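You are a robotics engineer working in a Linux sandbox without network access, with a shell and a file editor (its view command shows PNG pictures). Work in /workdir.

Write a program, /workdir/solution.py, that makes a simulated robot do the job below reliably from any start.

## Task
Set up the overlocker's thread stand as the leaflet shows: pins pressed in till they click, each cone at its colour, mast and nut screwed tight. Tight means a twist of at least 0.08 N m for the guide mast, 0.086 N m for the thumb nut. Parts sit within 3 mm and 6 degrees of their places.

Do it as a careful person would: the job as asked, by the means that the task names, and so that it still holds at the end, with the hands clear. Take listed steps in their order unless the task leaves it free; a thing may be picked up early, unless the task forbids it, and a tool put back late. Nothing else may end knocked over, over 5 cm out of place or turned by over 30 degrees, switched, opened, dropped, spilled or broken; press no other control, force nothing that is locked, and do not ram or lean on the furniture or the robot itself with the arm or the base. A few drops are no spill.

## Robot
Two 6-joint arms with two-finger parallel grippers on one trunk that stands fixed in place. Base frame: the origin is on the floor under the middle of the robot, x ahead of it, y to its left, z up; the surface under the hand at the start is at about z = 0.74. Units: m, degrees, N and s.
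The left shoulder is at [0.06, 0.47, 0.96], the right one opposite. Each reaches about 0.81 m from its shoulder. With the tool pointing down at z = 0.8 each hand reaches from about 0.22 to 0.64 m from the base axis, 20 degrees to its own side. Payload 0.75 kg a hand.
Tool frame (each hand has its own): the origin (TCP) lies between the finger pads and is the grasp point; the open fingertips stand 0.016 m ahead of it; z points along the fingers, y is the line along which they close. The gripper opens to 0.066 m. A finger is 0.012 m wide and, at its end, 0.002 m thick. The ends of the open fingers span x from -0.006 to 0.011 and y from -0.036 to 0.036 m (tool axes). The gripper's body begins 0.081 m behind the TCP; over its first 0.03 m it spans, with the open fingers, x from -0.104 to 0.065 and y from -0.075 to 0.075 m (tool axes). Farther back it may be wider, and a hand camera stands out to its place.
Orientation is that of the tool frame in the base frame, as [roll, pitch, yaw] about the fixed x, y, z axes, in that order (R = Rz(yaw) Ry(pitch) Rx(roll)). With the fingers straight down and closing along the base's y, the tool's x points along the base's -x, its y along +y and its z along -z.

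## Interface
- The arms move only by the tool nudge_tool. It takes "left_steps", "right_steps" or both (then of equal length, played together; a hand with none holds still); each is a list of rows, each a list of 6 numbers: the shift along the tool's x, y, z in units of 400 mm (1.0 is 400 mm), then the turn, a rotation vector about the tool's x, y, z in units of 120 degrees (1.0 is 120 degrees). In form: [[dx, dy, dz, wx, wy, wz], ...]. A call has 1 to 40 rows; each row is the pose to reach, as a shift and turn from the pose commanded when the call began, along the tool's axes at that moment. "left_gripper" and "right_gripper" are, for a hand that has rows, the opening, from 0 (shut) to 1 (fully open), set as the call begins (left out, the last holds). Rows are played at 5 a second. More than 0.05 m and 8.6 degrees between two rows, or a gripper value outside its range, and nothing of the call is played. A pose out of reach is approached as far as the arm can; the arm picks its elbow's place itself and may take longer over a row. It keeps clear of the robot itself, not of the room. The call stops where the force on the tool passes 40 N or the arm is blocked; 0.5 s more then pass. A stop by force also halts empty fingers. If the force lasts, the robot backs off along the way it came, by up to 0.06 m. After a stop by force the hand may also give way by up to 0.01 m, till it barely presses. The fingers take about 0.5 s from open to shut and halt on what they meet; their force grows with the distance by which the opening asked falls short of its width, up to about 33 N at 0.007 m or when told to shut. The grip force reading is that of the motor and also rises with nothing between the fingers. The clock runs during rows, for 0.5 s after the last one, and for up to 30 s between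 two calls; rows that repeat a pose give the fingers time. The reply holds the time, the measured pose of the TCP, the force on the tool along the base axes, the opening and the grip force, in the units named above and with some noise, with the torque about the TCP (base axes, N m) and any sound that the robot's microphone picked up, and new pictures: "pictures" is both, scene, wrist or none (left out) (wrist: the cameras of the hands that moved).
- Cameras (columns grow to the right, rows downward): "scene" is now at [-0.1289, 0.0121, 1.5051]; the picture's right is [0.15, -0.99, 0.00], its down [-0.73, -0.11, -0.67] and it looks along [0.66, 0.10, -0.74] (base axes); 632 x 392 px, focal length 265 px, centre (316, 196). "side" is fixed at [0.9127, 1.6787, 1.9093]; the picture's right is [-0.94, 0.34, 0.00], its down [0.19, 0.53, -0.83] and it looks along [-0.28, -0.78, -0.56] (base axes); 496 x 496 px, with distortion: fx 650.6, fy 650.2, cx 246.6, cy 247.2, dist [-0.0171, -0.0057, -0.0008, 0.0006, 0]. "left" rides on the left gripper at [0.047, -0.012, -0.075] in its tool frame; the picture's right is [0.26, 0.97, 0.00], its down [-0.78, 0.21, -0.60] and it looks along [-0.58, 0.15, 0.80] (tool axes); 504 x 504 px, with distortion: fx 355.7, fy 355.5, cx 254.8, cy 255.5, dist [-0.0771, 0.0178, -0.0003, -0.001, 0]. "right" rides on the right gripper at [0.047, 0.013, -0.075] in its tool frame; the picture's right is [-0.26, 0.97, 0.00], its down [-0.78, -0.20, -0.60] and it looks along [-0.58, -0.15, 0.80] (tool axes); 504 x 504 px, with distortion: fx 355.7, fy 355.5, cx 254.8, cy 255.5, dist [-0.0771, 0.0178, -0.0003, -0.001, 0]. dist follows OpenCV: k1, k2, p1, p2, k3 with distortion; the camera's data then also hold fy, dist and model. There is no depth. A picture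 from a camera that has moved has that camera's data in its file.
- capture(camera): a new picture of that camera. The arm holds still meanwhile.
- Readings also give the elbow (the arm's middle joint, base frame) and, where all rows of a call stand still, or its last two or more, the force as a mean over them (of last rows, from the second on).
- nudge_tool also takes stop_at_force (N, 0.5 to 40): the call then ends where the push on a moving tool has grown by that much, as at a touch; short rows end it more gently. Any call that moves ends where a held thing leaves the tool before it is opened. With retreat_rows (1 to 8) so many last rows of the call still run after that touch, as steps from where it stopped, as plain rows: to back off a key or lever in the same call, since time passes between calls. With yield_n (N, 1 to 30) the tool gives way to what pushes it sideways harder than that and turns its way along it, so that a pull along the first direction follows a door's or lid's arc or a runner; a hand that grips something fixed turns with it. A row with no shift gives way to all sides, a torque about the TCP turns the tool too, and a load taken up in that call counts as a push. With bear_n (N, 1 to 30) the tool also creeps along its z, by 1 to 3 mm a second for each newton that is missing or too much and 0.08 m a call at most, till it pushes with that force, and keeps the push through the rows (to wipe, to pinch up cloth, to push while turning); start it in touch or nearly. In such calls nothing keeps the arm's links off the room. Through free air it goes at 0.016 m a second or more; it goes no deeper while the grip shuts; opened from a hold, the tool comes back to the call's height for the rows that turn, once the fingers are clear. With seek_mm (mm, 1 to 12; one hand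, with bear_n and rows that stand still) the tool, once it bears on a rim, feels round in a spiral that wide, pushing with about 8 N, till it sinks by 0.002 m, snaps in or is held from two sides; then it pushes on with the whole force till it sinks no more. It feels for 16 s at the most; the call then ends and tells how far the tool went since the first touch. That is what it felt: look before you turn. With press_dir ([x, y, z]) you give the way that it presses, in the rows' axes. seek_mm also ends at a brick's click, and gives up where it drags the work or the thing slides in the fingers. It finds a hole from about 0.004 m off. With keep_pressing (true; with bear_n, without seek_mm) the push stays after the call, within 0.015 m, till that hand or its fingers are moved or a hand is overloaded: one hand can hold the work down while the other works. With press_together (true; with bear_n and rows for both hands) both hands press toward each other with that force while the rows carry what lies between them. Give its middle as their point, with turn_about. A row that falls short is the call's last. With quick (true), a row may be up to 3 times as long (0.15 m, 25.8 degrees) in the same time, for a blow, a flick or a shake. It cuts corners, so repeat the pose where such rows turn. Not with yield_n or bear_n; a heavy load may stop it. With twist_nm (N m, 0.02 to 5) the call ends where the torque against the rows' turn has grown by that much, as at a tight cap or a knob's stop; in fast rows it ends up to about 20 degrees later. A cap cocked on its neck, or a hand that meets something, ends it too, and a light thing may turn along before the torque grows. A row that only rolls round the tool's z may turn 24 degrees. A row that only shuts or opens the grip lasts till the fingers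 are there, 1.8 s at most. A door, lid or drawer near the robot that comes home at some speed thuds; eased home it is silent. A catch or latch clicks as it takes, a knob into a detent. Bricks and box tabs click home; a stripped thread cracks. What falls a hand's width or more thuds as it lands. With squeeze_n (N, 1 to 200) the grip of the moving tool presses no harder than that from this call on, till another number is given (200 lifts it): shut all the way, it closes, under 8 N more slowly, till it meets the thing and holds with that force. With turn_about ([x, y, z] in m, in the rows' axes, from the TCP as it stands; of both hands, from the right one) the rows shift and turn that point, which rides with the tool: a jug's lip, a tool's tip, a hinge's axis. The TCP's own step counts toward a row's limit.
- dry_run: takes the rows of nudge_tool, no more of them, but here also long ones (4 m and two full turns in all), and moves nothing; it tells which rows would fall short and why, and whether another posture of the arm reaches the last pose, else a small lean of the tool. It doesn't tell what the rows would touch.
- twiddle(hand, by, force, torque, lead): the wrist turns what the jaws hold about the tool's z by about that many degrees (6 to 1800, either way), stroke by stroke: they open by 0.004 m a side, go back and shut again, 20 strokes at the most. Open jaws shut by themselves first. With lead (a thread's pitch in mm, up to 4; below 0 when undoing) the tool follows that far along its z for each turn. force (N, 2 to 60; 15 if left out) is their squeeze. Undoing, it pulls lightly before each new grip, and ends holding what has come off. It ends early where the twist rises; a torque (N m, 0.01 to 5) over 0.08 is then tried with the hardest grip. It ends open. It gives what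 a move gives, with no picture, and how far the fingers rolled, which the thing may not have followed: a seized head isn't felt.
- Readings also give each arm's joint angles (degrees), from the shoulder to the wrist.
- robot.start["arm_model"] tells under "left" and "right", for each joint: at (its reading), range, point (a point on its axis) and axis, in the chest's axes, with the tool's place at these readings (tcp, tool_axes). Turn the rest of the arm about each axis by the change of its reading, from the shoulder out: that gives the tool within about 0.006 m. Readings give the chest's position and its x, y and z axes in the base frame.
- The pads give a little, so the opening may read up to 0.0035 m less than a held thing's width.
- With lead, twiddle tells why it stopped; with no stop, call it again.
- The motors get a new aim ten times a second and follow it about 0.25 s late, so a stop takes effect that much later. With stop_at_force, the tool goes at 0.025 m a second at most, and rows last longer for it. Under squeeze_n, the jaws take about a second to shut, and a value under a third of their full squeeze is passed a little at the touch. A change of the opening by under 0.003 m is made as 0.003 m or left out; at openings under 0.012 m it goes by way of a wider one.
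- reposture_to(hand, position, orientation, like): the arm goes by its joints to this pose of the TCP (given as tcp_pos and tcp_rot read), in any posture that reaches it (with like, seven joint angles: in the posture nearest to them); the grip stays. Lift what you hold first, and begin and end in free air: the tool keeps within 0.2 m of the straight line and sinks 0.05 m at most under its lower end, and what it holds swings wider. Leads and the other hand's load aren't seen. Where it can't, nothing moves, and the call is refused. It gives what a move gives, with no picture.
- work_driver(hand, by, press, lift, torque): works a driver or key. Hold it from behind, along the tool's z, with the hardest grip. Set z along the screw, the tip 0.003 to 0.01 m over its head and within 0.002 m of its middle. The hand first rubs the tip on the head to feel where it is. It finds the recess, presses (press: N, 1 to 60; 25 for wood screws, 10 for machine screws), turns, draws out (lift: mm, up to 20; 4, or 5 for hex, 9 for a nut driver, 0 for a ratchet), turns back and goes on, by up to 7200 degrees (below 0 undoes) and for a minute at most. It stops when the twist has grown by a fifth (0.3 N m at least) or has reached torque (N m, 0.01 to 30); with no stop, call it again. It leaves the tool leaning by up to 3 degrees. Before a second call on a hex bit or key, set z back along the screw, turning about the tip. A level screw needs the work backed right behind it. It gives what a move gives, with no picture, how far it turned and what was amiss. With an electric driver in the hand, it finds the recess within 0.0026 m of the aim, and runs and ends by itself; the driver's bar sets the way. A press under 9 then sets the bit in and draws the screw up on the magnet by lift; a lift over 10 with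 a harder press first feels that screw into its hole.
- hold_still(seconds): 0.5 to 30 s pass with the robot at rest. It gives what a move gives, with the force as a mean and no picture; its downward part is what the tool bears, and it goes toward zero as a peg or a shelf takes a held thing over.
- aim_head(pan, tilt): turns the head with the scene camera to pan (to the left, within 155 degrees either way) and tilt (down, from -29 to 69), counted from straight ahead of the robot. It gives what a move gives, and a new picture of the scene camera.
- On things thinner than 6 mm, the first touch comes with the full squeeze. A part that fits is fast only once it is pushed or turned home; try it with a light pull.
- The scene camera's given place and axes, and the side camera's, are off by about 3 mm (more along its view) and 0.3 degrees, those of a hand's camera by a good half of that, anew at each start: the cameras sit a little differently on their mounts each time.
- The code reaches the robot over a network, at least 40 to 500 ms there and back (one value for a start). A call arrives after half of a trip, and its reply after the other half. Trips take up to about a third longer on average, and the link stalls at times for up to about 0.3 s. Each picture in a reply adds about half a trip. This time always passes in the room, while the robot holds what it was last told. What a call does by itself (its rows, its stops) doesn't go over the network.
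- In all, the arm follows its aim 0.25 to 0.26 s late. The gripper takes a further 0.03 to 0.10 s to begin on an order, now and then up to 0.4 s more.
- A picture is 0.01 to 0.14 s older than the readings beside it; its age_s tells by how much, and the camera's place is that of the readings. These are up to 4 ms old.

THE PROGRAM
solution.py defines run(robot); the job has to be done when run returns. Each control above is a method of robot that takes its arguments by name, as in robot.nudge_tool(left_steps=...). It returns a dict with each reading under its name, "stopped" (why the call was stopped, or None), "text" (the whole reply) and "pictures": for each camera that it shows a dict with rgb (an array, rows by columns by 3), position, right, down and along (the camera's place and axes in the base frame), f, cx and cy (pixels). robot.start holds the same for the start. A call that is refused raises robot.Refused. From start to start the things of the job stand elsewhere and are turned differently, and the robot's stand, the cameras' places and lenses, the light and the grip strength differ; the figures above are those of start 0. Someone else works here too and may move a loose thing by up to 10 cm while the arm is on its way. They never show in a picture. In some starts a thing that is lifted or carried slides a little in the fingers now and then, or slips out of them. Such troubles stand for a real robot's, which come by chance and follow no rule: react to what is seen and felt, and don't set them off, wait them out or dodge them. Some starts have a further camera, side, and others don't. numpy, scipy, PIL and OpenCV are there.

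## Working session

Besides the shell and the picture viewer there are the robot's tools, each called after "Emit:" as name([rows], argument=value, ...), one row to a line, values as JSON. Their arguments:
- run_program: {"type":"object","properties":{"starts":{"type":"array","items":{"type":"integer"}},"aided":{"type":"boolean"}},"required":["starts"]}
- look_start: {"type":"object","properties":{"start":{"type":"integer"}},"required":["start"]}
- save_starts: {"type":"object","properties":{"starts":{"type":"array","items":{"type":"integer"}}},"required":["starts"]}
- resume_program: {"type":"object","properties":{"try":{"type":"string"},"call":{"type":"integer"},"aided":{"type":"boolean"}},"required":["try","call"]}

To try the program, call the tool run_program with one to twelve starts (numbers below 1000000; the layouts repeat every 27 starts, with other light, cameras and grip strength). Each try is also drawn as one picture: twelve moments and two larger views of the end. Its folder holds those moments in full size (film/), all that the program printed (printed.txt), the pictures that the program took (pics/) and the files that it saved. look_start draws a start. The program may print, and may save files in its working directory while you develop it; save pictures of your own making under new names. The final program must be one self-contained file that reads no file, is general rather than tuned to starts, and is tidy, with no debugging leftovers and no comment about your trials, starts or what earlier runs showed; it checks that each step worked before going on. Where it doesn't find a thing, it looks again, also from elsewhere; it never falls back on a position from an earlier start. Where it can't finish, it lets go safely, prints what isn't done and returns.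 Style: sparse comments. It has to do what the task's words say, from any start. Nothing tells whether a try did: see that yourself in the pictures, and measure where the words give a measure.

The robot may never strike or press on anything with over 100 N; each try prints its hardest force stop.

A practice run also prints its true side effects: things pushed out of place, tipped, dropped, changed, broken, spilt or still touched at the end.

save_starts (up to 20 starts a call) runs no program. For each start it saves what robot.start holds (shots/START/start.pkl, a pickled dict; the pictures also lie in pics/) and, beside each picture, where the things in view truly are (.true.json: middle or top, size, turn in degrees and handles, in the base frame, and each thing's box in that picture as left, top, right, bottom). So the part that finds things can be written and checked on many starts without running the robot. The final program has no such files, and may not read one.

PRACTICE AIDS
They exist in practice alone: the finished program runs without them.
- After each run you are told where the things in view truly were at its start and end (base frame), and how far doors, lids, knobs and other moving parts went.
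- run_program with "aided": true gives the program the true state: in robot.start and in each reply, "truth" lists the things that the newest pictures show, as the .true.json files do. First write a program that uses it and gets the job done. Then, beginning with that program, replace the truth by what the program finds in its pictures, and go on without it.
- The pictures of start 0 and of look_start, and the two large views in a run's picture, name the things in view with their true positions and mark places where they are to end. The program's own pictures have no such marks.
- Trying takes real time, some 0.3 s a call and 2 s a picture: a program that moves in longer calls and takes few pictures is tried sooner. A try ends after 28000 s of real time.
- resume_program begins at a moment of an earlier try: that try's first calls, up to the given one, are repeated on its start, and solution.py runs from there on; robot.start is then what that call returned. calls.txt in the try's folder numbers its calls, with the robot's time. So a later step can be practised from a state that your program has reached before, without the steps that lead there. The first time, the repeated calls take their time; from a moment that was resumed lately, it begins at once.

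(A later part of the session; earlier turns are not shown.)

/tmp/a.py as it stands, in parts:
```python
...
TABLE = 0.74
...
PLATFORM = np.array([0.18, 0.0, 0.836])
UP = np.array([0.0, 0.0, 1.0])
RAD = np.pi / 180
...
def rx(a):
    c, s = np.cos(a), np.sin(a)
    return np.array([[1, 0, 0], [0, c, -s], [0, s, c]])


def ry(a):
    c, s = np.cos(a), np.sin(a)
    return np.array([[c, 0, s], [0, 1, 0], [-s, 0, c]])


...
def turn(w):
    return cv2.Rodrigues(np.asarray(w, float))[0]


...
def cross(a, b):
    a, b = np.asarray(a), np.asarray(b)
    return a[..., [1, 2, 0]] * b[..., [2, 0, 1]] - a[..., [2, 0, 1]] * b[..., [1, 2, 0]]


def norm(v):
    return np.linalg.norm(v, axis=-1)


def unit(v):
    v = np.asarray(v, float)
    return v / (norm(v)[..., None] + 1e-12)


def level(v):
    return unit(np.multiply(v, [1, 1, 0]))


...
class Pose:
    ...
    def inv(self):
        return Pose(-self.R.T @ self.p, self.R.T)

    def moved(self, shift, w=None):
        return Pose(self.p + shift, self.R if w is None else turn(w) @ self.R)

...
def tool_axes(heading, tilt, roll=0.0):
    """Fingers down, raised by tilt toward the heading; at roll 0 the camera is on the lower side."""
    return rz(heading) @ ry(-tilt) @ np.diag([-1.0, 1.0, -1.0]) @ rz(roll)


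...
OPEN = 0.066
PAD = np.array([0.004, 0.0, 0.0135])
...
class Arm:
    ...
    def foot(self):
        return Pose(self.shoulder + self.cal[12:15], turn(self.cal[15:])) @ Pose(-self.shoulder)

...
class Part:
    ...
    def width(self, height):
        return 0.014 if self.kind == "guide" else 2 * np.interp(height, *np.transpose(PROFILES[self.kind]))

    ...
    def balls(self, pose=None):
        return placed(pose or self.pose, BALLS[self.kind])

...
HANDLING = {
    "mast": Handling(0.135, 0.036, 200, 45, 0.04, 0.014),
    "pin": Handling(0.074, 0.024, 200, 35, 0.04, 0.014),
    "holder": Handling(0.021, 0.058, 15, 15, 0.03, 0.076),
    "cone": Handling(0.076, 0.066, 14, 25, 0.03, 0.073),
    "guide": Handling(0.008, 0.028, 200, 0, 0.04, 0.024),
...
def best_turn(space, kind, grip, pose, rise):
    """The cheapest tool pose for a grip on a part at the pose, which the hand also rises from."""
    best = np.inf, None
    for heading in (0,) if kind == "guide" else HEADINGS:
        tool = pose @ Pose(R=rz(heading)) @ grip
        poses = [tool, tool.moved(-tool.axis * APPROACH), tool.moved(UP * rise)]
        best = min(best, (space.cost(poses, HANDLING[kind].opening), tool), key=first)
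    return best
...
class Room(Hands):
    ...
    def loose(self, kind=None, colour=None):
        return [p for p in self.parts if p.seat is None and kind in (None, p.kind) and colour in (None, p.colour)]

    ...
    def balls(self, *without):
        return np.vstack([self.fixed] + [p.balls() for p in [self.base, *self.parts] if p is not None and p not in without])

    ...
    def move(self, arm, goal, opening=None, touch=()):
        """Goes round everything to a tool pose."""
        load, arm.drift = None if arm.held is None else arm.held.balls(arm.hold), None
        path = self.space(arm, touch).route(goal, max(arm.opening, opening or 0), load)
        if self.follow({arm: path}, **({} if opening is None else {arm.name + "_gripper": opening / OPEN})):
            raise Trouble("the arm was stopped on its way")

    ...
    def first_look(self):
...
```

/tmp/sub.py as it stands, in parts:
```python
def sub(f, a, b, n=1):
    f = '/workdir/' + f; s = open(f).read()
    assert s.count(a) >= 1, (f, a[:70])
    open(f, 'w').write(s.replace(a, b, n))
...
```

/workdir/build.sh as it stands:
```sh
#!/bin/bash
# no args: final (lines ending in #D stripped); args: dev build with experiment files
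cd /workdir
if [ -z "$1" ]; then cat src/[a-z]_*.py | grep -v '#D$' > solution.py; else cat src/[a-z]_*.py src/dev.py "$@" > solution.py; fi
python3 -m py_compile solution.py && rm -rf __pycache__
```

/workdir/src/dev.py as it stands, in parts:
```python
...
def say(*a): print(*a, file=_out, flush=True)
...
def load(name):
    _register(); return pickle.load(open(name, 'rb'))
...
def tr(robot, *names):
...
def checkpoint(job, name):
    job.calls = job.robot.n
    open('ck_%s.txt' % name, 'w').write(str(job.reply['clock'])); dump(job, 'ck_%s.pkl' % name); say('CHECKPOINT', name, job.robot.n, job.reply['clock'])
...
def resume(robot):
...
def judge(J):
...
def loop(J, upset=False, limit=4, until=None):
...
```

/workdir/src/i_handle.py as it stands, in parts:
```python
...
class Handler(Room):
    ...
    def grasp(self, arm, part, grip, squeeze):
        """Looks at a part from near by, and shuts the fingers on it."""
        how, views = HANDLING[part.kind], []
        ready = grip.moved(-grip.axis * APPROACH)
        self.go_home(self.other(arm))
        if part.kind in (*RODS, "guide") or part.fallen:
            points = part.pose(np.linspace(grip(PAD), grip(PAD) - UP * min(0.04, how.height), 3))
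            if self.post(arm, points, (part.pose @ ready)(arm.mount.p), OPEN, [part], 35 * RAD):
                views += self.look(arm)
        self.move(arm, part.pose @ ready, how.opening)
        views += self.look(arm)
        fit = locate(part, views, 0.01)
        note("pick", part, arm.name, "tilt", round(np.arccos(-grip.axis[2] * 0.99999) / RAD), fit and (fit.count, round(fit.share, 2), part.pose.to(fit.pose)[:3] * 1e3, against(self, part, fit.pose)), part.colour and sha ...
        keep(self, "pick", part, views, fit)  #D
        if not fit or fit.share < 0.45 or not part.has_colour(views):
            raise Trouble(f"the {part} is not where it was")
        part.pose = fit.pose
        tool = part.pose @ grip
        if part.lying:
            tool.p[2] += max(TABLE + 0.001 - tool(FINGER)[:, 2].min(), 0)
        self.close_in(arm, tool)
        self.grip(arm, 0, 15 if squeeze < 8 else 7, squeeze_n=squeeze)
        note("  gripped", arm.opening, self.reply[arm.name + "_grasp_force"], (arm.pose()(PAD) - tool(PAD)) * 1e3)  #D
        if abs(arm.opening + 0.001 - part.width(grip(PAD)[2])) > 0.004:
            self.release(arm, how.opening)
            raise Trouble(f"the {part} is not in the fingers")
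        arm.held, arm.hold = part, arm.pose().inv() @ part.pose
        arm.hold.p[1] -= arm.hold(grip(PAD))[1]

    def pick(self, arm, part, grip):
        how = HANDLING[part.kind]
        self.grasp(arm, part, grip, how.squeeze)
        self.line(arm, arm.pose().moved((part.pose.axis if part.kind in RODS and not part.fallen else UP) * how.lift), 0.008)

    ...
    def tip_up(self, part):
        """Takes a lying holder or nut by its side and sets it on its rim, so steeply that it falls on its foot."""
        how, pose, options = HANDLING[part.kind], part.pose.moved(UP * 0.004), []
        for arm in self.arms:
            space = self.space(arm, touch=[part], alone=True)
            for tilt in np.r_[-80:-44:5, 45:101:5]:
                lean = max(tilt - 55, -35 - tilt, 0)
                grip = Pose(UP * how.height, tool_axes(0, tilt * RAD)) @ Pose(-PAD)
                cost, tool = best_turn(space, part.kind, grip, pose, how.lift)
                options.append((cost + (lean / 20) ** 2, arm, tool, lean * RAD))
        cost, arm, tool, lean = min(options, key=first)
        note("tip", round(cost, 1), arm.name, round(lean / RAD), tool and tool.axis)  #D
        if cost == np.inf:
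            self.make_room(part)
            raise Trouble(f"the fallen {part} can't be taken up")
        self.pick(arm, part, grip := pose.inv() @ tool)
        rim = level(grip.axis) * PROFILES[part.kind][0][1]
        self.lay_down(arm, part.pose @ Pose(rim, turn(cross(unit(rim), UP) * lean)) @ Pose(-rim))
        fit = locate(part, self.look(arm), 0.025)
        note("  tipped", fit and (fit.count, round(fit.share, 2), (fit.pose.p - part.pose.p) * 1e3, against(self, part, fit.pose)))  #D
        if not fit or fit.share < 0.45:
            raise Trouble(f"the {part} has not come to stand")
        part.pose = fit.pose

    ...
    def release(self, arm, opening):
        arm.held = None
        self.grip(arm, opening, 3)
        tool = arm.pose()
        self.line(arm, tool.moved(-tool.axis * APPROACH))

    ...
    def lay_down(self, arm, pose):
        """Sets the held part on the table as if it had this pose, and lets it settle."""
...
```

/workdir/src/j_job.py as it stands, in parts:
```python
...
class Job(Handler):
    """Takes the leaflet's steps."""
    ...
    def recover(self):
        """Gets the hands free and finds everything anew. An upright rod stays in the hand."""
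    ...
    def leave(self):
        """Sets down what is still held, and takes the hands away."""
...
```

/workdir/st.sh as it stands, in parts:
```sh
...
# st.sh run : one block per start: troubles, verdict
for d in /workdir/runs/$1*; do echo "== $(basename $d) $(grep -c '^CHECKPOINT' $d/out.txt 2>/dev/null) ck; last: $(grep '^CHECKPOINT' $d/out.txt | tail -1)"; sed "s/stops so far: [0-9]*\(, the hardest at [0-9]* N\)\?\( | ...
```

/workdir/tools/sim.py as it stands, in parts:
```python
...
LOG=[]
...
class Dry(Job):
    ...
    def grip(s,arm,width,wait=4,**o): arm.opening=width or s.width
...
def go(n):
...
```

```bash
cd /workdir && cat src/f_plan.py src/g_hands.py src/dev.py tools/j1.py
```

```text
# ---------------------------------------------------------------- planning

FINGER_PLANES = np.unique(ConvexHull(FINGER).equations.round(6), axis=0)
BODY_CORNERS = np.array([[box[i, 0], box[j, 1], box[k, 2]] for box in BODY for i, j, k in np.ndindex(2, 2, 2)])
HAND_BALLS = np.array([(0, y, -0.086, 0.03) for y in np.linspace(-0.06, 0.06, 5)] + [(0.04, 0, -0.083, 0.036)]
                      + [(x, 0, -0.116, 0.036) for x in (-0.09, -0.05)] + [(0, 0, z, 0.042) for z in (-0.13, -0.17, -0.21)])
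FINGER_BALLS = np.array([(0.004, 0.002, 0.008, 0.009), (0.002, 0.006, -0.01, 0.016), (0, 0.014, -0.04, 0.03)])
FINGER_POINTS = np.vstack([FINGER[:-4] + (FINGER[4:] - FINGER[:-4]) * k for k in (0, 0.33, 0.67, 1)])


def hand_points(opening):
    return np.vstack([BODY_CORNERS, *[(FINGER_POINTS + [0, opening / 2, 0]) * [1, side, 1] for side in (1, -1)]])


def off_platform(points):
    return (points - PLATFORM)[:, [0, 2]].max(1)


def arm_balls(arm, q):
    tool, (_, _, elbow, wrist, _, _) = arm.pose(q), arm.chain(q)[1]
    fingers = [(FINGER_BALLS + [0, arm.opening / 2, 0, 0]) * [1, side, 1, 1] for side in (1, -1)]
    links = np.vstack([np.linspace(wrist, elbow, 8), np.linspace(elbow, arm.shoulder, 6)])
    return np.vstack([placed(tool, np.vstack([HAND_BALLS, *fingers])), np.c_[links, np.full(len(links), 0.05)]])


def crossing(paths):
    """Whether two arms would come close if they ran their paths at once."""
    (a, ours), (b, theirs) = paths.items()
    return any(Space(a, arm_balls(b, theirs[min(k, len(theirs) - 1)])).apart(ours[min(k, len(ours) - 1)], OPEN) < 0.05
               for k in range(max(len(ours), len(theirs))))


def strain(q):
    """The cost of a posture: near full stretch, a straight wrist and the joints' ends, the arm obeys badly."""
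    margin = np.minimum(q - JOINT_LOW, JOINT_HIGH - q)[[0, 1, 3, 4, 5]]
    short = np.r_[(62 * RAD - q[2]) / (10 * RAD), (30 * RAD - q[4]) / (8 * RAD),
                  (10 * RAD - margin) / (5 * RAD), q[2] / (8 * RAD) - 17]
    return (np.maximum(short, 0) ** 2).sum() + (q[3] / (60 * RAD)) ** 2 + (q[5] / (200 * RAD)) ** 2


class Space:
    """The room an arm has: balls to keep clear of, and balls that only its fingers may touch."""

    def __init__(self, arm, balls, touch=np.zeros((0, 4))):
        self.arm, self.balls = arm, np.vstack([balls, touch])
        self.firm, self.least = np.arange(len(self.balls)) < len(balls), 0.004

    def gap(self, q, opening, load=None):
        """The least distance of the hand, the forearm or a load's balls from the table or anything on it."""
        tool = self.arm.pose(q)
        tips = tool.p[2] + (FINGER[:, ::2] @ tool.R[2, ::2]).min() - abs(tool.R[2, 1]) * (opening / 2 + 0.004)
        gaps = [self.apart(q, opening), tool(BODY_CORNERS)[:, 2].min() - TABLE, 3 * (tips - TABLE),
                3 * off_platform(self.arm.chain(q)[0](hand_points(opening))).min()]
        if load is not None:
            load = placed(tool, load[::len(load) // 40 + 1])
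            near = self.balls[self.firm & (norm(self.balls[:, :3] - load[:, :3].mean(0)) < 0.18 + self.balls[:, 3])]
            gaps += [(norm(load[:, None, :3] - near[:, :3]) - load[:, 3:] - near[:, 3]).min(initial=1),
                     (np.minimum(load[:, 2] - TABLE, off_platform(load[:, :3])) - load[:, 3]).min()]
        return min(gaps)

    def apart(self, q, opening):
        """The least distance of the hand or the forearm from the balls; the fingers' counts double."""
        tool, (elbow, wrist) = self.arm.pose(q), self.arm.chain(q)[1][2:4]
        points, radii = self.balls[:, :3], self.balls[:, 3]
        along = np.clip((points - wrist) @ (elbow - wrist) / FOREARM ** 2, 0, 1)
        gaps = [(norm(points - wrist - along[:, None] * (elbow - wrist)) - radii).min() - 0.042]
        p = (points - tool.p) @ tool.R
        near = norm(p + Z[:3] * 0.08) < 0.23 + radii
        if near.any():
            p, r = p[near], radii[near]
            outside = np.maximum(np.abs(p[:, None] - BODY.mean(1)) - (BODY[:, 1] - BODY[:, 0]) / 2, 0)
            p[:, 1] = np.abs(p[:, 1]) - opening / 2
            finger = (p @ FINGER_PLANES[:, :3].T + FINGER_PLANES[:, 3]).max(1) - r
            gaps += [(norm(outside).min(1) - r).min(), 2 * finger[self.firm[near]].min(initial=1)]
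        return min(gaps)

    def cost(self, poses, opening):
        """How awkward it is to take these poses one after another; infinite if it can't be done."""
        joints, near = [], None
        for pose in poses:
            joints.append(near := self.arm.solve(pose, near))
            if near is None:
                return np.inf
        gap = min(self.gap(q, opening) for q in joints)
        failed = sum(norm(pose.p - poses[0].p) < 0.12 and norm(pose.to(poses[0])[3:]) < 20 * RAD for pose in self.arm.failed)
        return max(map(strain, joints)) + (max(0.025 - gap, 0) / 0.008) ** 2 + 3 * failed if gap > self.least else np.inf

    def route(self, goal, opening, load=None):
        """A joint path to the goal pose that keeps clear. With a load the hand keeps its tilt on the way."""
        arm, rng = self.arm, np.random.default_rng(0)
        ends = [arm.q, arm.solve(goal)]
        if ends[1] is None or self.gap(ends[1], opening, load) < 0:
            raise Trouble("a place is out of reach")
        margins = [min(0.8 * g, g - 0.002) for g in (self.gap(q, opening, load) for q in ends)]

        def far(a, b):
            return np.abs(a - b) @ [0.4, 0.4, 0.3, 0.15, 0.15, 0.08]

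        def leg(a, b):
            path = arm.sweep(b, a) if load is None else arm.line(arm.pose(b), 0.025, a)
            if path is None or far(path[-1], b) > 0.001:
                return None
            for q in rng.permutation([q for u, v in zip([a] + path, path) for q in ((u + v) / 2, v)]):
                need = min(0.03, *(margin + 0.08 * far(q, end) for margin, end in zip(margins, ends)))
                if q[2] > max(145 * RAD, ends[0][2], ends[1][2]) or self.gap(q, opening, load) < need:
                    return None
            return path

        def shortened(vias):
            for k in range(len(vias) - 1, 0, -1):
                if path := leg(vias[0], vias[k]):
                    return path + shortened(vias[k:])
            return []

        if path := leg(*ends):
            return path
        trees = [[ends[:1]], [ends[1:]]]
        for k in range(3000):
            side = int(len(trees[0]) > len(trees[1])) if k % 3 else k % 2
            vias = trees[side][int(len(trees[side]) * rng.uniform() ** 2)]
            pose = arm.pose(vias[-1])
            back = level(arm.shoulder - pose.p) * 0.02 + UP * 0.04 - pose.axis * 0.02
            q = arm.solve(pose.moved((back + rng.normal(0, 0.04, 3)) * rng.uniform(0.4, 2), UP * rng.normal(0, min(k / 100, 0.5))))
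            if q is not None and strain(q) < max(6, strain(vias[-1])) and leg(vias[-1], q):
                trees[side].append(vias + [q])
                for rest in sorted(trees[1 - side], key=lambda rest: far(rest[-1], q) + 0.1 * len(rest))[:3]:
                    chain = (vias + [q] + rest[::-1])[::1 - 2 * side]
                    if leg(q, rest[-1]) and (path := shortened(chain)) and far(path[-1], ends[1]) < 0.001:
                        return path
        raise Trouble("there is no clear way")

    def viewpoint(self, points, distance, opening, screens, other=None, pitch=45 * RAD):
        """A tool pose whose camera sees the points past the screens, if possible across the line from another eye."""
        arm, point, options = self.arm, points.mean(0), []
        for heading in arm.heading(point) + np.arange(-90, 91, 15) * RAD:
            for tilt in np.arange(-15, 46, 10) * RAD:
                for far in (1, 1.3, 1.7):
                    pose = arm.aimed(point, heading, tilt, distance * far)
                    q = arm.solve(pose)
                    if q is not None:
                        sight = unit(point - pose(arm.mount.p))
                        cost = 0.3 * strain(q) + 3 * (far - 1) + ((np.arcsin(-sight[2]) - pitch) / (20 * RAD)) ** 2
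                        cost += 0.5 * np.abs(q - arm.q).max()
                        options.append((cost + (0 if other is None else 14 * (level(sight) @ level(point - other)) ** 2), q, pose))
        best = np.inf, None
        for cost, q, pose in sorted(options, key=first):
            if cost < best[0] and self.gap(q, opening) > 0.03:
                eye = pose(arm.mount.p)
                cost += 12 * (hidden(eye, points, screens) | behind_platform(eye, points - 0.02 * UP - eye)).mean()
                best = min(best, (cost, pose), key=first)
        return best[1]


# For each kind: height of the grip, opening before, squeeze, best tilt, lift off its place and way down to its seat.
Handling = namedtuple("Handling", "height opening squeeze tilt lift drop")
HANDLING = {
    "mast": Handling(0.135, 0.036, 200, 45, 0.04, 0.014),
    "pin": Handling(0.074, 0.024, 200, 35, 0.04, 0.014),
    "holder": Handling(0.021, 0.058, 15, 15, 0.03, 0.076),
    "cone": Handling(0.076, 0.066, 14, 25, 0.03, 0.073),
    "guide": Handling(0.008, 0.028, 200, 0, 0.04, 0.024),
    "nut": Handling(0.012, 0.05, 200, 40, 0.03, 0.012),
}
HEADINGS = np.arange(-180, 180, 12) * RAD
APPROACH = 0.045


def grips(part):
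    """Ways to hold a part, as (cost, tool pose in the part's axes). One that lies is taken more from its side."""
    how = HANDLING[part.kind]
    spots, tilts = [(UP * how.height, 0.0, 0)], [(((t - how.tilt) / 20) ** 2, t) for t in range(-35, 56, 10)]
    if part.lying:
        tilts = [(((abs(t) - 45) / 25) ** 2 + (t < 0), t) for t in range(-95, 96, 5) if abs(t) > 35]
    elif part.kind == "holder":
        spots.append((UP * 0.029, 0.0, 4))
        tilts += [(8, 60), (10, 65)]
    elif part.kind == "guide":
        spots = [((0, -0.035, how.height), h * RAD, 0) for h in (90, -90)]
        spots += [((x, BAR, how.height), h * RAD, 2) for x in (-0.021, 0.021) for h in (0, 180)]
        tilts = [((t / 20) ** 2, t) for t in range(-35, 56, 5)]
    return [(cost + extra, Pose(point, tool_axes(heading, tilt * RAD)) @ Pose(-PAD))
            for point, heading, extra in spots for cost, tilt in tilts]


def best_turn(space, kind, grip, pose, rise):
    """The cheapest tool pose for a grip on a part at the pose, which the hand also rises from."""
    best = np.inf, None
    for heading in (0,) if kind == "guide" else HEADINGS:
        tool = pose @ Pose(R=rz(heading)) @ grip
        poses = [tool, tool.moved(-tool.axis * APPROACH), tool.moved(UP * rise)]
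        best = min(best, (space.cost(poses, HANDLING[kind].opening), tool), key=first)
    return best
# ---------------------------------------------------------------- moving

class Hands:
    """Plays motions and keeps the arms' state up to date."""

    def __init__(self, robot):
        self.robot = robot
        self.left, self.right = self.arms = [Arm(name, robot.start) for name in ("left", "right")]
        self.reply, self.snaps = robot.start, 0

    def other(self, arm):
        return self.left if arm is self.right else self.right

    def take(self, reply):
        self.reply = reply
        self.snaps += "snap" in reply["text"]
        for arm in self.arms:
            before = arm.q
            arm.read(reply)
            arm.wound = np.clip(arm.wound - arm.q + before, -arm.band(), arm.band())
            if arm.held:
                arm.held.pose = arm.pose() @ arm.hold

    def send(self, poses, **options):
        """Plays rows to the given commanded poses. Returns whether the call was stopped or fell short."""
        self.take(self.robot.nudge_tool(**{arm.name + "_steps": arm.steps(p) for arm, p in poses.items()}, **options))
        stopped = bool(self.reply["stopped"]) or "out of reach" in self.reply["text"]
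        for arm, p in poses.items():
            arm.aim = p[-1]
            if stopped:
                arm.lose_aim()
        if "left the tool" in self.reply["text"] and any(arm.held for arm in poses):
            self.take(self.robot.hold_still(seconds=1.5))
        for arm in self.arms:
            if arm.held and arm.opening < 0.45 * arm.held.width(HANDLING[arm.held.kind].height):
                part, arm.held = arm.held, None
                part.pose = flat(*part.pose.p[:2], part.pose.yaw)
                raise Trouble(f"the {part} has slipped out of the fingers")
        return stopped

    def play(self, commands, **options):
        """Sends joint commands, a list for each arm. Returns whether it stopped early."""
        poses = {arm: arm.rows(c) for arm, c in commands.items()}
        n = max(map(len, poses.values()))
        poses = {arm: p + p[-1:] * (n - len(p)) for arm, p in poses.items()}
        return any(self.send({arm: p[k:k + 40] for arm, p in poses.items()}, **options) for k in range(0, n, 40))

    def follow(self, paths, learn=True, rest=3, **options):
        """Runs joint paths with sag and friction allowed for."""
        led = {arm: arm.lead(path) for arm, path in paths.items()}
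        stopped = self.play({arm: c + c[-1:] * rest for arm, (c, _) in led.items()}, **options)
        for arm, path in paths.items():
            arm.wound = np.where(led[arm][1], 0.9 * arm.way * arm.band(), arm.wound)
            if learn and not stopped:
                arm.learn(path[-1], led[arm][1])
        return stopped

    def shift(self, arm, by, rows=2):
        """Moves the commanded pose without turning it. How the joints follow shows how far they are wound up."""
        before, arm.wound = arm.q, arm.wound + arm.led_by(by)
        if self.send({arm: [arm.aim.moved(by)] * rows}):
            raise Trouble("the hand was stopped")
        seen = np.clip((arm.q - before) / np.expm1((0.5 + 0.2 * rows) / CREEP), -arm.band(), arm.band())
        arm.wound += (seen - arm.wound) * np.where(abs(arm.q - before) > 0.11 * RAD, 1, 0.5 * (rows > 2))

    def creep(self, arm, point, goal, way, beyond=0.0, fine=False):
        """Leads a point of the tool along a way to the goal and the distance beyond, in steps that each undo the drift of the last.

        It ends early where the point is held up. Returns how far the point is past the goal."""
        owed, patience = 0, 5
        for _ in range(40):
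            miss = goal - arm.pose()(point)
            ahead = miss @ way
            drift = miss - way * ahead
            note("      creep", miss * 1e3, round(owed * 1e3, 1), arm.force)  #D
            if ahead + beyond < 0.0005 or owed > 0.004 + max(ahead, 0) or owed > 0.0012 and arm.force[2] > 10:
                break
            step, rows = min(ahead + beyond, np.clip(0.5 * (ahead - 0.002), 0.002, 0.003)), 2
            if fine and -0.0015 < ahead < 0.0045:
                step, rows = 0.0009, 14
                if patience and 0.0008 < ahead < 0.002 and norm(drift) > 0.0003:
                    step, patience = 0, patience - 1
            self.shift(arm, arm.shift_for(point, 0.9 * drift + way * step, way, 0.5 + 0.2 * rows), rows)
            owed = max(0.9 * owed + step - ahead + (goal - arm.pose()(point)) @ way, 0)
        return (arm.pose()(point) - goal) @ way

    def grip(self, arm, width, wait=4, **options):
        self.send({arm: [arm.aim] * wait}, **{arm.name + "_gripper": min(width / OPEN, 1.0)}, **options)

    def look(self, *arms):
        """Views from the hands' cameras, with the readings of the same moment."""
        self.send({arm: [arm.aim] for arm in arms}, pictures="wrist")
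        return [View(self.reply["pictures"][arm.name], arm, self.other(arm)) for arm in arms]

    def regain_aim(self, arm, q):
        """Goes to the joint angles by an absolute command, so that the commanded pose is known again."""
        pose = arm.chain(q)[0]
        self.take(self.robot.reposture_to(hand=arm.name, position=pose.p.tolist(), like=np.insert(q / RAD, 2, 0).tolist(),
                                          orientation=Rotation.from_matrix(pose.R).as_euler("xyz", degrees=True).tolist()))
        arm.aim, arm.unsure = pose, False
        arm.bias[0] = 0


import pickle, os, time, traceback
np.set_printoptions(suppress=True, linewidth=200, precision=2)
class Rec:
    def __init__(s, robot):
        s._r = robot; s.start = robot.start; s.Refused = robot.Refused; s.n = 0; s.truth = []; s.tbase = None
    def __getattr__(s, name):
        f = getattr(s._r, name)
        def g(**kw):
            r = f(**kw); s.n += 1
            if r.get('truth') and r.get('pictures'):
                s.truth = r['truth']
                for t in r['truth']:
                    if t['name'] == 'stand base': s.tbase = t
            if heard(r): say('    HEARD', s.n, heard(r))
            return r
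        return g
_out = open('out.txt', 'w')
def say(*a): print(*a, file=_out, flush=True)
note = say
def truth_of(reply, name): return [t for t in reply['truth'] if t['name'] == name]
import sys, types
def _register():
    m = sys.modules.get('sol') or types.ModuleType('sol'); sys.modules['sol'] = m
    for k, v in list(globals().items()):
        if isinstance(v, (type, types.FunctionType)) and v.__module__ in (__name__, 'sol'):
            v.__module__ = 'sol'; setattr(m, k, v)
def dump(obj, name):
    _register(); pickle.dump(obj, open(name, 'wb'))
def load(name):
    _register(); return pickle.load(open(name, 'rb'))
View.__getstate__ = lambda s: dict(s.__dict__, maps={})
Hands.__getstate__ = lambda s: dict(s.__dict__, robot=None)
def tr(robot, *names):
    out = {}
    for cam in ('scene', 'side'):
        try: r = robot.capture(camera=cam)
        except Exception: continue
        for t in r['truth']:
            if not names or t['name'] in names: out[(t['name'], tuple(t['centre']))] = (t['name'], t['centre'], t['yaw'], t['tilt'])
        if len(names) == 1 and out: break
    return list(out.values())
def brief(r, n):
    return f"t={r['clock']} F={r[n+'_contact_force']} M={r[n+'_moment']} op={r[n+'_opening']} gf={r[n+'_grasp_force']} stop={r['stopped']} " + ' | '.join(l for l in r['text'].split('\n') if not l.startswith(('left_', 'right_', 'clock', 'chest', 'head')))
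def run(robot):
    robot = Rec(robot)
    try: main(robot)
    except Exception: say(traceback.format_exc()); print('EXC')
NAME = {'pin': 'spool pin', 'mast': 'guide mast', 'holder': 'cone holder', 'cone': 'overlock cone', 'nut': 'thumb nut', 'guide': 'thread guide', 'base': 'stand base'}
def heard(r):
    return ' | '.join(l for l in r['text'].split('\n') if l and 'joints allow' not in l and 'stops so far' not in l and not l.startswith(('left_', 'right_', 'left : [', 'right : [', 'clock', 'chest', 'head', 'taken', 'pictures')))
def against(job, part, pose):
    """truth minus mine: centre xy, foot z, true tilt"""
    rb = job.robot
    if not rb.tbase: return ''
    G = job.base.pose @ flat(*rb.tbase['centre'][:2], rb.tbase['yaw'] * RAD).inv()
    c = pose([0, -0.027, 0.006]) if part.kind == 'guide' else pose(UP * PROFILES[part.kind][-1][0] / 2)
    T = [t for t in rb.truth if t['name'] == NAME[part.kind]]
    if not T: return 'T:none'
    t = min(T, key=lambda t: norm(G(t['centre']) - c))
    d = (G(t['centre']) - c) * 1e3
    return 'T:%.1f,%.1f,z%.1f,tilt%s/%.1f' % (d[0], d[1], d[2], t['tilt'], pose.lean / RAD) + (' yaw%.0f' % (wrap((t['yaw'] - rb.tbase['yaw']) * RAD) / RAD) if part.kind == 'guide' else '')
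_kept = [0]
def keep(job, tag, part, views, fit):
    _kept[0] += 1
    dump((tag, copy(part), views, fit), 'k%03d.pkl' % _kept[0]); say('    kept', _kept[0])
def checkpoint(job, name):
    job.calls = job.robot.n
    open('ck_%s.txt' % name, 'w').write(str(job.reply['clock'])); dump(job, 'ck_%s.pkl' % name); say('CHECKPOINT', name, job.robot.n, job.reply['clock'])
def restore(robot, path):
    job = load('/workdir/runs/' + path); job.robot = robot; robot.n = job.calls
    return job
Hands.__getstate__ = lambda s: dict(s.__dict__, robot=None, reply={k: v for k, v in s.reply.items() if k != 'pictures'})
Arm.drift = None
Arm.wound = np.zeros(6)
Arm.failed = ()
Part.fast = False; Part.turns = 0
Hands.snaps = 0
def resume(robot):
    import glob
    for f in sorted(glob.glob('/workdir/runs/*/ck_*.pkl'), reverse=True):
        t = f[:-4] + '.txt'
        if os.path.exists(t) and not -0.2 < robot.start['clock'] - float(open(t).read()) < 1.6: continue
        J = load(f)
        if -0.2 < robot.start['clock'] - J.reply['clock'] < 1.6 and norm(np.array(J.reply['left_tcp_pos']) - robot.start.get('left_tcp_pos', J.reply['left_tcp_pos'])) < 0.002:
            for p in J.seated('guide').values():
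                if not J.seated('nut'): p.seat = SEATS['guide'][0] @ DROOP
            for a in J.arms: a.failed = list(a.failed)
            if not hasattr(J, 'rack'): J.rack = np.array([p.pose.p for p in load(os.path.dirname(f) + '/ck_look.pkl').parts if p.kind in RODS])
            J.set_base(J.base.pose); say('RESUMED', f); J.robot = robot; robot.n = J.calls
            return J
    raise RuntimeError('no checkpoint at %s' % robot.start['clock'])
def judge(J):
    rb = J.robot; T = {}
    for cam in ('left', 'right', 'scene', 'side'):
        try: r = rb.capture(camera=cam)
        except Exception: continue
        for t in r.get('truth', []): T[(t['name'], tuple(t['centre']))] = t
    b = rb.tbase
    if not b: return
    B = flat(*b['centre'][:2], b['yaw'] * RAD).inv(); out = []
    for t in sorted(T.values(), key=lambda t: t['name']):
        if t['name'] == 'stand base': continue
        kind = [k for k, v in NAME.items() if v == t['name']]
        if not kind: continue
        kind = kind[0]; c = B(t['centre']); mid = [0, -0.027, 0.006] if kind == 'guide' else UP * PROFILES[kind][-1][0] / 2
        d = min((c - s(mid) for s in SEATS[kind]), key=norm) * 1e3
        out.append('%s%.0f,%.0f,%.0f/%d' % (kind[0], *d, t['tilt']) + ('y%.0f' % (wrap((t['yaw'] - b['yaw']) * RAD) / RAD) if kind == 'guide' else ''))
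    say('JUDGE', ' '.join(out))
def loop(J, upset=False, limit=4, until=None):
    failures = Counter()
    while step := J.next_step():
        try:
            if upset: say('RECOVER'); J.recover(); upset = False; checkpoint(J, 'rec%d' % J.robot.n); continue
            if until and until(step[0]): return
            say('STEP', step[0]); step[1](); w = step[0].split()
            checkpoint(J, 'look' if w[0] == 'find' else 'shift' if w[0] == 'bring' else w[2] + 'T' if w[0] == 'screw' else 'tamp' + w[2] if w[0] == 'press' else w[0] if w[0] in ('set', 'check') else 'up%d' % J.robot.n if w[0] == 'stand' else w[1] + w[2])
        except (Trouble, J.robot.Refused) as t:
            say('TROUBLE', step[0], ':', t, '@', '/'.join(f.name for f in traceback.extract_tb(t.__traceback__)[1:]), J.robot.n); upset = True; failures[step[0]] += 1
            for arm in J.arms: arm.failed.append(arm.pose())
            if failures[step[0]] > limit: say('GIVEUP'); break
    else: say('DONE', J.reply['clock'])
def main(robot):
    J = Job(robot) if not robot.start['clock'] > 1 else resume(robot)
    loop(J); judge(J); J.leave()
```

```bash
cd /workdir && grep -H -o "the [a-z ]* has \(slipped out of\|swung in\) the fingers" runs/*/out.txt runs/*/printed.txt 2>/dev/null | sed 's#runs/##; s#/out.txt##; s#/printed.txt##; s/ the fingers//' | sort | uniq -c | awk '{$1=$1};1' | tr '\n' ';' | cut -c1-6000; echo; ls runs | grep -c start
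```

```text
1 032_start25:the mast has slipped out of;1 039_start25:the yellow cone has slipped out of;1 042_start14:the guide has slipped out of;1 042_start5:the guide has slipped out of;3 042_start6:the holder has slipped out of;1 042_start6:the pin has slipped out of;1 043_start17:the holder has slipped out of;1 043_start2:the pin has slipped out of;1 043_start8:the guide has slipped out of;1 045_start21:the red cone has slipped out of;1 047_start30:the holder has swung in;1 047_start30:the pin has slipped out of;1 047_start38:the yellow cone has slipped out of;1 054_start19:the holder has slipped out of;1 054_start19:the yellow cone has slipped out of;1 056_start61:the blue cone has slipped out of;1 056_start65:the guide has slipped out of;1 056_start66:the holder has swung in;1 058_start69:the guide has slipped out of;1 058_start74:the green cone has slipped out of;1 058_start75:the holder has slipped out of;1 058_start75:the pin has slipped out of;1 058_start76:the pin has slipped out of;1 060_start76:the red cone has slipped out of;1 060_start80:the red cone has slipped out of;1 060_start81:the yellow cone has slipped out of;2 062_start100:the holder has swung in;1 062_start104:the mast has slipped out of;1 063_start108:the red cone has slipped out of;2 071_start87:the holder has slipped out of;1 071_start89:the guide has slipped out of;3 073_start87:the holder has slipped out of;

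187
```

```bash
cd /workdir && cp -r src bak/src_073 && cat tools/sub.py && cat tools/sim.py | head -70
```

```text
def sub(f, a, b, n=1):
    f = '/workdir/' + f; s = open(f).read()
    assert s.count(a) >= 1, (f, a[:70])
    open(f, 'w').write(s.replace(a, b, n))
def cut(f, a, b, new):
    f = '/workdir/' + f; s = open(f).read(); i = s.index(a); j = s.index(b, i) if b else len(s)
    open(f, 'w').write(s[:i] + new + s[j:])
"""kinematic dry run of the whole job: sim.py layouts.."""
import sys; sys.path.insert(0,'/workdir/tools')
from rooms import *
class F:
    def __init__(s,p): s.pose=p; s.share=1; s.count=99
LOG=[]
def nt(*a):
    if a[0] in('fetch','aside','drag','shift','swing','tip'): LOG.append(a)
off.note=nt; off.keep=lambda *a:None; off.against=lambda *a:''; off.locate=lambda part,*a,**k:F(part.pose)
off.Part.has_colour=lambda *a:True; off.share_of=lambda *a:1
_shown=off.shown; off.shown=lambda v,p:True
off.Arm.lag=lambda s,q,w:np.zeros(6); off.Arm.give=lambda s,q,f:np.zeros(6)
class Dry(Job):
    def upd(s):
        for a in s.arms:
            if a.held: a.held.pose=a.pose()@a.hold
    def play(s,commands,**o):
        for a,c in commands.items():
            a.q=c[-1].copy(); s.reply['clock']+=len(c)*.2+.7
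            if a.name+'_gripper' in o: a.opening=o[a.name+'_gripper']*OPEN
            s.maxq=max(s.maxq,max(q[2] for q in c))
        s.upd()
    def follow(s,paths,learn=True,rest=3,**o): return s.play(paths,**o)
    def shift(s,arm,by,rows=2):
        q=arm.solve(arm.pose().moved(by),arm.q)
        if q is None: raise Trouble('reach in shift')
        s.play({arm:[q]})
    def grip(s,arm,width,wait=4,**o): arm.opening=width or s.width
    def look(s,*arms): return [types.SimpleNamespace(arm=a) for a in arms]
    def creep(s,arm,point,goal,way,beyond=0,fine=False): s.shift(arm,goal+way*beyond-arm.pose()(point)); return beyond
    def sitting(s,part,views): return F(part.pose)
    def anchor(s,view,arm,kind):
        eye=view.arm
        v=types.SimpleNamespace(anchored=not(eye is arm and kind in('mast','guide')),pose=eye.camera()); v.without=lambda *a:v; return v
    def post_watcher(s,arm,point,across):
        w=super().post_watcher(arm,point,across)
        if not w: s.blind.append(arm.held.kind)
        else: LOG.append(('w',round(np.arccos(level(point-across)@level(point-w.camera().p))/RAD),round(norm(point-w.camera().p)*100)))
        return w
    def measure_hold(s,arm,*a): return F(arm.held.pose)
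    def measure_lean(s,arm,pin,views): return pin.pose
    def base_in_place(s,v): return True
    def find_base(s): s.rise()
    def grasp(s,arm,part,grip,sq): s.width=part.width(grip(PAD)[2]); LOG.append(('pick',arm.name[0],round(np.arccos(-grip.axis[2]*.9999)/RAD))); super().grasp(arm,part,grip,sq)
    def drag(s,g): s.width=.006; super().drag(g)
    def press(s,*a): return True
    def haul(s,arm,shift): s.play({arm:[arm.solve(arm.pose().moved(shift),arm.q)]})
    def roll(s,arm,angle,step,**o): arm.q[5]=-arm.side*angle; s.reply['text']='snap torque grew'; return True
def go(n):
    J=room(n); J.__class__=Dry; J.reply={'clock':0,'text':'snap','stopped':None,'left_moment':[0,0,1],'right_moment':[0,0,1],'left_grasp_force':0,'right_grasp_force':0}; J.maxq=0; J.blind=[]; J.aside=False
    class Rb: truth=[]
    J.robot=Rb
    for a in J.arms: a.opening=OPEN; a.held=None
    LOG.clear(); err=''; t=time.time()
    try: whole(J)
    except Trouble as e: err='!! '+str(e)+' @'+'/'.join(f.name for f in traceback.extract_tb(e.__traceback__)[2:])
    out=[]
    for l in LOG:
        if l[0]=='fetch': out.append(f'{l[1][0]}{min(l[3]):.0f}')
        elif l[0]=='pick': out[-1]+=f'{l[1]}{l[2]}'
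        elif l[0]=='w': out[-1]+=f'/{l[1]}' if out[-1][0] in 'mpgn' or not 50<l[1]<130 else ''
        elif l[0]=='swing': out.append(f'S{l[1]:.0f}{l[2][0]}{l[4]}')
        elif l[0]=='aside': out.append(f'A{l[1].kind[0]}{l[2]:.0f}')
        elif l[0]=='drag': out.append(f'D{l[1]:.0f}{l[2] and l[2][0]}{norm(l[3] if l[3] is not None else [0])*100:.0f}cm')
    P=J.base.pose
    print(n,'%.2f/%.2f'%tuple(norm((P(STUD)-a.shoulder)[:2]) for a in J.arms),' '.join(out),J.blind or '',err,'%.0fs'%(time.time()-t),flush=True)
    return J
def whole(J):
    J.shift_base()
    for kind,seats in SEATS.items():
```

```bash
cd /workdir && python3 - <<'E'
import sys; sys.path.insert(0,'tools')
from sub import *
f='src/i_handle.py'
sub(f,'''so steeply that it falls on its foot."""
        how, pose, options = HANDLING[part.kind], part.pose.moved(UP * 0.004), []
''','''so steeply that it falls on its foot.

        A holder that is upside down is taken by its flange, and has to be tipped twice."""
        how, pose, options = HANDLING[part.kind], part.pose.moved(UP * 0.004), []
        height = 0.0015 if part.kind == "holder" and pose.lean > 150 * RAD else how.height
''')
sub(f,"np.r_[-80:-44:5, 45:101:5]","np.r_[-150:-44:5, 45:161:5]")
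sub(f,"grip = Pose(UP * how.height, tool_axes(0, tilt * RAD)) @ Pose(-PAD)\n                cost, tool = best_turn(space, part.kind, grip, pose, how.lift)","grip = Pose(UP * height, tool_axes(0, tilt * RAD)) @ Pose(-PAD)\n                cost, tool = best_turn(space, part.kind, grip, pose, how.lift)")
sub(f,'''        how, views = HANDLING[part.kind], []
        ready =''','''        how, width, views = HANDLING[part.kind], part.width(grip(PAD)[2]), []
        ready =''')
sub(f,"self.move(arm, part.pose @ ready, how.opening)","self.move(arm, part.pose @ ready, np.clip(width + 0.012, how.opening, OPEN))")
sub(f,"abs(arm.opening + 0.001 - part.width(grip(PAD)[2])) > 0.004","abs(arm.opening + 0.001 - width) > 0.004")
sub(f,'''        arm.held = None
        self.grip(arm, opening, 3)''','''        arm.held = None
        self.grip(arm, max(opening, arm.opening + 0.008), 3)''')
E
diff bak/src_073/i_handle.py src/i_handle.py
cat > /tmp/up.py <<'E'
import sys; sys.path.insert(0,'/workdir/tools')
import simlie
from simlie import *
def lay(J,p,rng,target):
    for _ in range(2000):
        u=rng.uniform()**2
        c=((1-u)*p.pose.p+u*target)*[1,1,0]+np.r_[rng.normal(0,0.04,2),0]
        P=Pose(c+UP*(TABLE+0.017),ry(179*RAD))@Pose(-UP*0.017)
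        b=p.balls(P); o=J.balls(p)
        if (norm(b[:,None,:3]-o[:,:3])-b[:,3:]-o[:,3]).min()>0.002 and 0.22<b[:,0].min() and c[0]<0.68: p.pose=P; return True
simlie.lay=lay; simlie.KINDS=['holder']
for n in sys.argv[1:]: simlie.N0=int(n); sim.go(int(n))
E
nproc; (python3 /tmp/up.py 0 3 6 > /tmp/up1.txt 2>&1 & python3 /tmp/up.py 9 13 20 > /tmp/up2.txt 2>&1; wait); cat /tmp/up1.txt /tmp/up2.txt
```

```text
45c45
<         how, views = HANDLING[part.kind], []
---
>         how, width, views = HANDLING[part.kind], part.width(grip(PAD)[2]), []
52c52
<         self.move(arm, part.pose @ ready, how.opening)
---
>         self.move(arm, part.pose @ ready, np.clip(width + 0.012, how.opening, OPEN))
66c66
<         if abs(arm.opening + 0.001 - part.width(grip(PAD)[2])) > 0.004:
---
>         if abs(arm.opening + 0.001 - width) > 0.004:
106c106,108
<         """Takes a lying holder or nut by its side and sets it on its rim, so steeply that it falls on its foot."""
---
>         """Takes a lying holder or nut by its side and sets it on its rim, so steeply that it falls on its foot.
> 
>         A holder that is upside down is taken by its flange, and has to be tipped twice."""
107a110
>         height = 0.0015 if part.kind == "holder" and pose.lean > 150 * RAD else how.height
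110c113
<             for tilt in np.r_[-80:-44:5, 45:101:5]:
---
>             for tilt in np.r_[-150:-44:5, 45:161:5]:
112c115
<                 grip = Pose(UP * how.height, tool_axes(0, tilt * RAD)) @ Pose(-PAD)
---
>                 grip = Pose(UP * height, tool_axes(0, tilt * RAD)) @ Pose(-PAD)
138c141
<         self.grip(arm, opening, 3)
---
>         self.grip(arm, max(opening, arm.opening + 0.008), 3)
2
   0 holder ok(T17/75) 3s | ok(T19/80) 4s | ok(T20/80) 3s
0 0.49/0.71    11s
   3 holder ok(T17/80) 3s | ok(T20/85) 3s | ok(T18/80) 3s
3 0.56/0.60    30s
   6 holder ok(T18/80) 3s | ok(T16/75) 3s | ok(T17/80) 10s
6 0.59/0.50    32s
   9 holder ok(T17/80) 2s | ok(T16/80) 3s | ok(T19/80) 3s
9 0.51/0.67    20s
   13 holder ok(T16/75) 3s | ok(T16/75)(A10) 33s | ok(T17/80) 2s
13 0.65/0.52    58s
   20 holder ok(T18/80) 4s | ok(T17/80) 3s | ok(T18/75) 4s
20 0.49/0.70    11s
```

```bash
cd /workdir && python3 - <<'E'
import sys; sys.path.insert(0,'tools')
from sub import *
f='src/i_handle.py'
sub(f,'''        height = 0.0015 if part.kind == "holder" and pose.lean > 150 * RAD else how.height
''','''        upturned = part.kind == "holder" and pose.lean > 150 * RAD
        height, tilts = (0.0015, np.r_[-150:-119:5, 120:161:5]) if upturned else (how.height, np.r_[-80:-44:5, 45:101:5])
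''')
sub(f,"for tilt in np.r_[-150:-44:5, 45:161:5]:","for tilt in tilts:")
E
cat > /tmp/up3.py <<'E'
import sys; sys.path.insert(0,'/workdir/tools')
import sim
from sim import *
J=load('/workdir/runs/073_start87/ck_rec872.pkl'); J.__class__=Dry
J.reply={'clock':0,'text':'snap','stopped':None,'left_moment':[0,0,1],'right_moment':[0,0,1],'left_grasp_force':0,'right_grasp_force':0}; J.maxq=0; J.blind=[]
class Rb: truth=[]
J.robot=Rb
p=J.loose('holder')[0]; print(p.pose.p,p.pose.lean/RAD,PLATFORM)
try: J.tip_up(p); print('ok',p.pose.p)
except Trouble as e: print(e)
print(LOG)
E
python3 /tmp/up3.py; tail -5 runs/073_start87/calls.txt | cut -c1-150; head -3 runs/073_start87/calls.txt | cut -c1-150; ls runs/073_start87/*.txt
```

```text
[ 0.23 -0.17  0.77] 178.65789890984968 [0.18 0.   0.84]
ok [ 0.27 -0.3   0.74]
[('tip', np.float64(17.7), 'right', 75, array([-0.23,  0.71, -0.66])), ('pick', 'r', 130)]
874 2230.0 s capture
875 2230.1 s capture
876 2230.2 s capture
877 2237.1 s nudge_tool
878 2244.3 s nudge_tool
1 2.7 s reposture_to
2 5.3 s reposture_to
3 6.1 s nudge_tool
runs/073_start87/calls.txt
runs/073_start87/ck_holder1.txt
runs/073_start87/ck_holder2.txt
runs/073_start87/ck_holder3.txt
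runs/073_start87/ck_rec483.txt
runs/073_start87/ck_rec539.txt
runs/073_start87/ck_rec604.txt
runs/073_start87/ck_rec623.txt
runs/073_start87/ck_rec651.txt
runs/073_start87/ck_rec824.txt
runs/073_start87/ck_rec852.txt
runs/073_start87/ck_rec872.txt
runs/073_start87/ck_up506.txt
runs/073_start87/ck_up561.txt
runs/073_start87/out.txt
runs/073_start87/printed.txt
```

```bash
cd /workdir && cat > tools/j6.py <<'E'
def main(robot):
    J = resume(robot)
    loop(J, until=lambda words: 'cone' in words); judge(J); J.leave()
E
./build.sh tools/j6.py
```

```text
(no output)
```

Emit:
resume_program(try="073_start87", call=872, aided=true)

```text
start 87: the program ran to its end; ended at 2236 s after 0 calls; force stops 1, the hardest at 40 N; side effects: none; picture: runs/074_start87/film.png
truly, at the start (base frame, m): stand base middle [0.418, -0.093, 0.756], turned -93.0 degrees; cone holder middle [0.286, 0.068, 0.757], turned 18.0 degrees; overlock cone middle [0.547, -0.411, 0.792], turned 78.0 degrees; cone holder middle [0.577, 0.029, 0.757], turned 54.0 degrees; overlock cone middle [0.484, -0.299, 0.792], turned 171.0 degrees; cone holder middle [0.299, -0.287, 0.757], turned 4.0 degrees; overlock cone middle [0.375, -0.428, 0.792], turned -81.0 degrees; cone holder middle [0.59, -0.19, 0.757], turned 14.0 degrees; overlock cone middle [0.572, -0.271, 0.792], turned 93.0 degrees; thread guide middle [0.318, 0.318, 0.752], turned 37.0 degrees; spool pin middle [0.573, 0.359, 0.791], turned -102.0 degrees; spool pin middle [0.565, 0.32, 0.791], turned -102.0 degrees; spool pin middle [0.556, 0.281, 0.791], turned -102.0 degrees; spool pin middle [0.548, 0.241, 0.791], turned -102.0 degrees; guide mast middle [0.538, 0.195, 0.858], turned -102.0 degrees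; thumb nut middle [0.249, -0.118, 0.75], turned 84.0 degrees
truly, at the end (base frame, m): stand base middle [0.294, -0.072, 0.756], turned -69.0 degrees; cone holder middle [0.267, -0.044, 0.775], turned -1.0 degrees; overlock cone middle [0.547, -0.411, 0.792], turned 78.0 degrees; cone holder middle [0.417, -0.033, 0.757], turned 7.0 degrees; overlock cone middle [0.484, -0.299, 0.792], turned 171.0 degrees; cone holder middle [0.319, -0.439, 0.757], turned -89.0 degrees; overlock cone middle [0.371, -0.426, 0.792], turned -80.0 degrees; cone holder middle [0.291, -0.111, 0.775], turned 50.0 degrees; overlock cone middle [0.572, -0.271, 0.792], turned 93.0 degrees; thread guide middle [0.318, 0.318, 0.752], turned 37.0 degrees; spool pin middle [0.267, -0.045, 0.79], turned 175.0 degrees; spool pin middle [0.241, 0.024, 0.789], turned 163.0 degrees; spool pin middle [0.291, -0.111, 0.789], turned 160.0 degrees; spool pin middle [0.317, -0.179, 0.789], turned 152.0 degrees; guide mast middle [0.333, -0.057, 0.87], turned -148.0 degrees; thumb nut middle [0.534, -0.634, 0.75], turned -154.0 degrees
EXC
```

```bash
cd /workdir && cat > tools/j7.py <<'E'
def side_grip(J, part, height, tilts, virtual):
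    options = []
    pose = part.pose.moved(UP * 0.004 * part.lying)
    for arm in J.arms:
        space = J.space(arm, touch=[part], alone=True)
        for tilt in tilts:
            cost, tool = best_turn(space, part.kind, Pose(UP * height, tool_axes(0, tilt * RAD)) @ Pose(-PAD), pose, 0.03)
            options.append((cost, arm, tool, tilt))
    cost, arm, tool, tilt = min(options, key=first)
    return cost, arm, tool and pose.inv() @ tool
def flip(J):
    cost, arm, grip, part = min([(*side_grip(J, p, 0.021, (55,), None), p) for p in J.loose('holder')], key=first)
    say('FLIP1', cost); J.pick(arm, part, grip)
    rim = level(grip.axis) * 0.028
    J.lay_down(arm, part.pose @ Pose(rim, turn(cross(unit(rim), UP) * 85 * RAD)) @ Pose(-rim))
    J.recover()
    part = [p for p in J.loose('holder') if p.lying][0]
    cost, arm, grip = side_grip(J, part, 0.0015, (-135, -130, -125, 145, 150), None)
    say('FLIP2', cost); J.pick(arm, part, grip)
    J.lay_down(arm, part.pose @ Pose(UP * 0.034, rx(np.pi)))
    J.recover()
    say('FLIPPED', [(t['centre'], t['tilt']) for t in J.robot.truth if t['name'] == 'cone holder'])
def main(robot):
    J = Job(robot); J.first_look(); flip(J); checkpoint(J, 'flipped')
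    loop(J, until=lambda words: 'stand' not in words)
    say('END', [t for t in tr(J.robot, 'cone holder')]); J.leave()
E
./build.sh tools/j7.py
```

```text
(no output)
```

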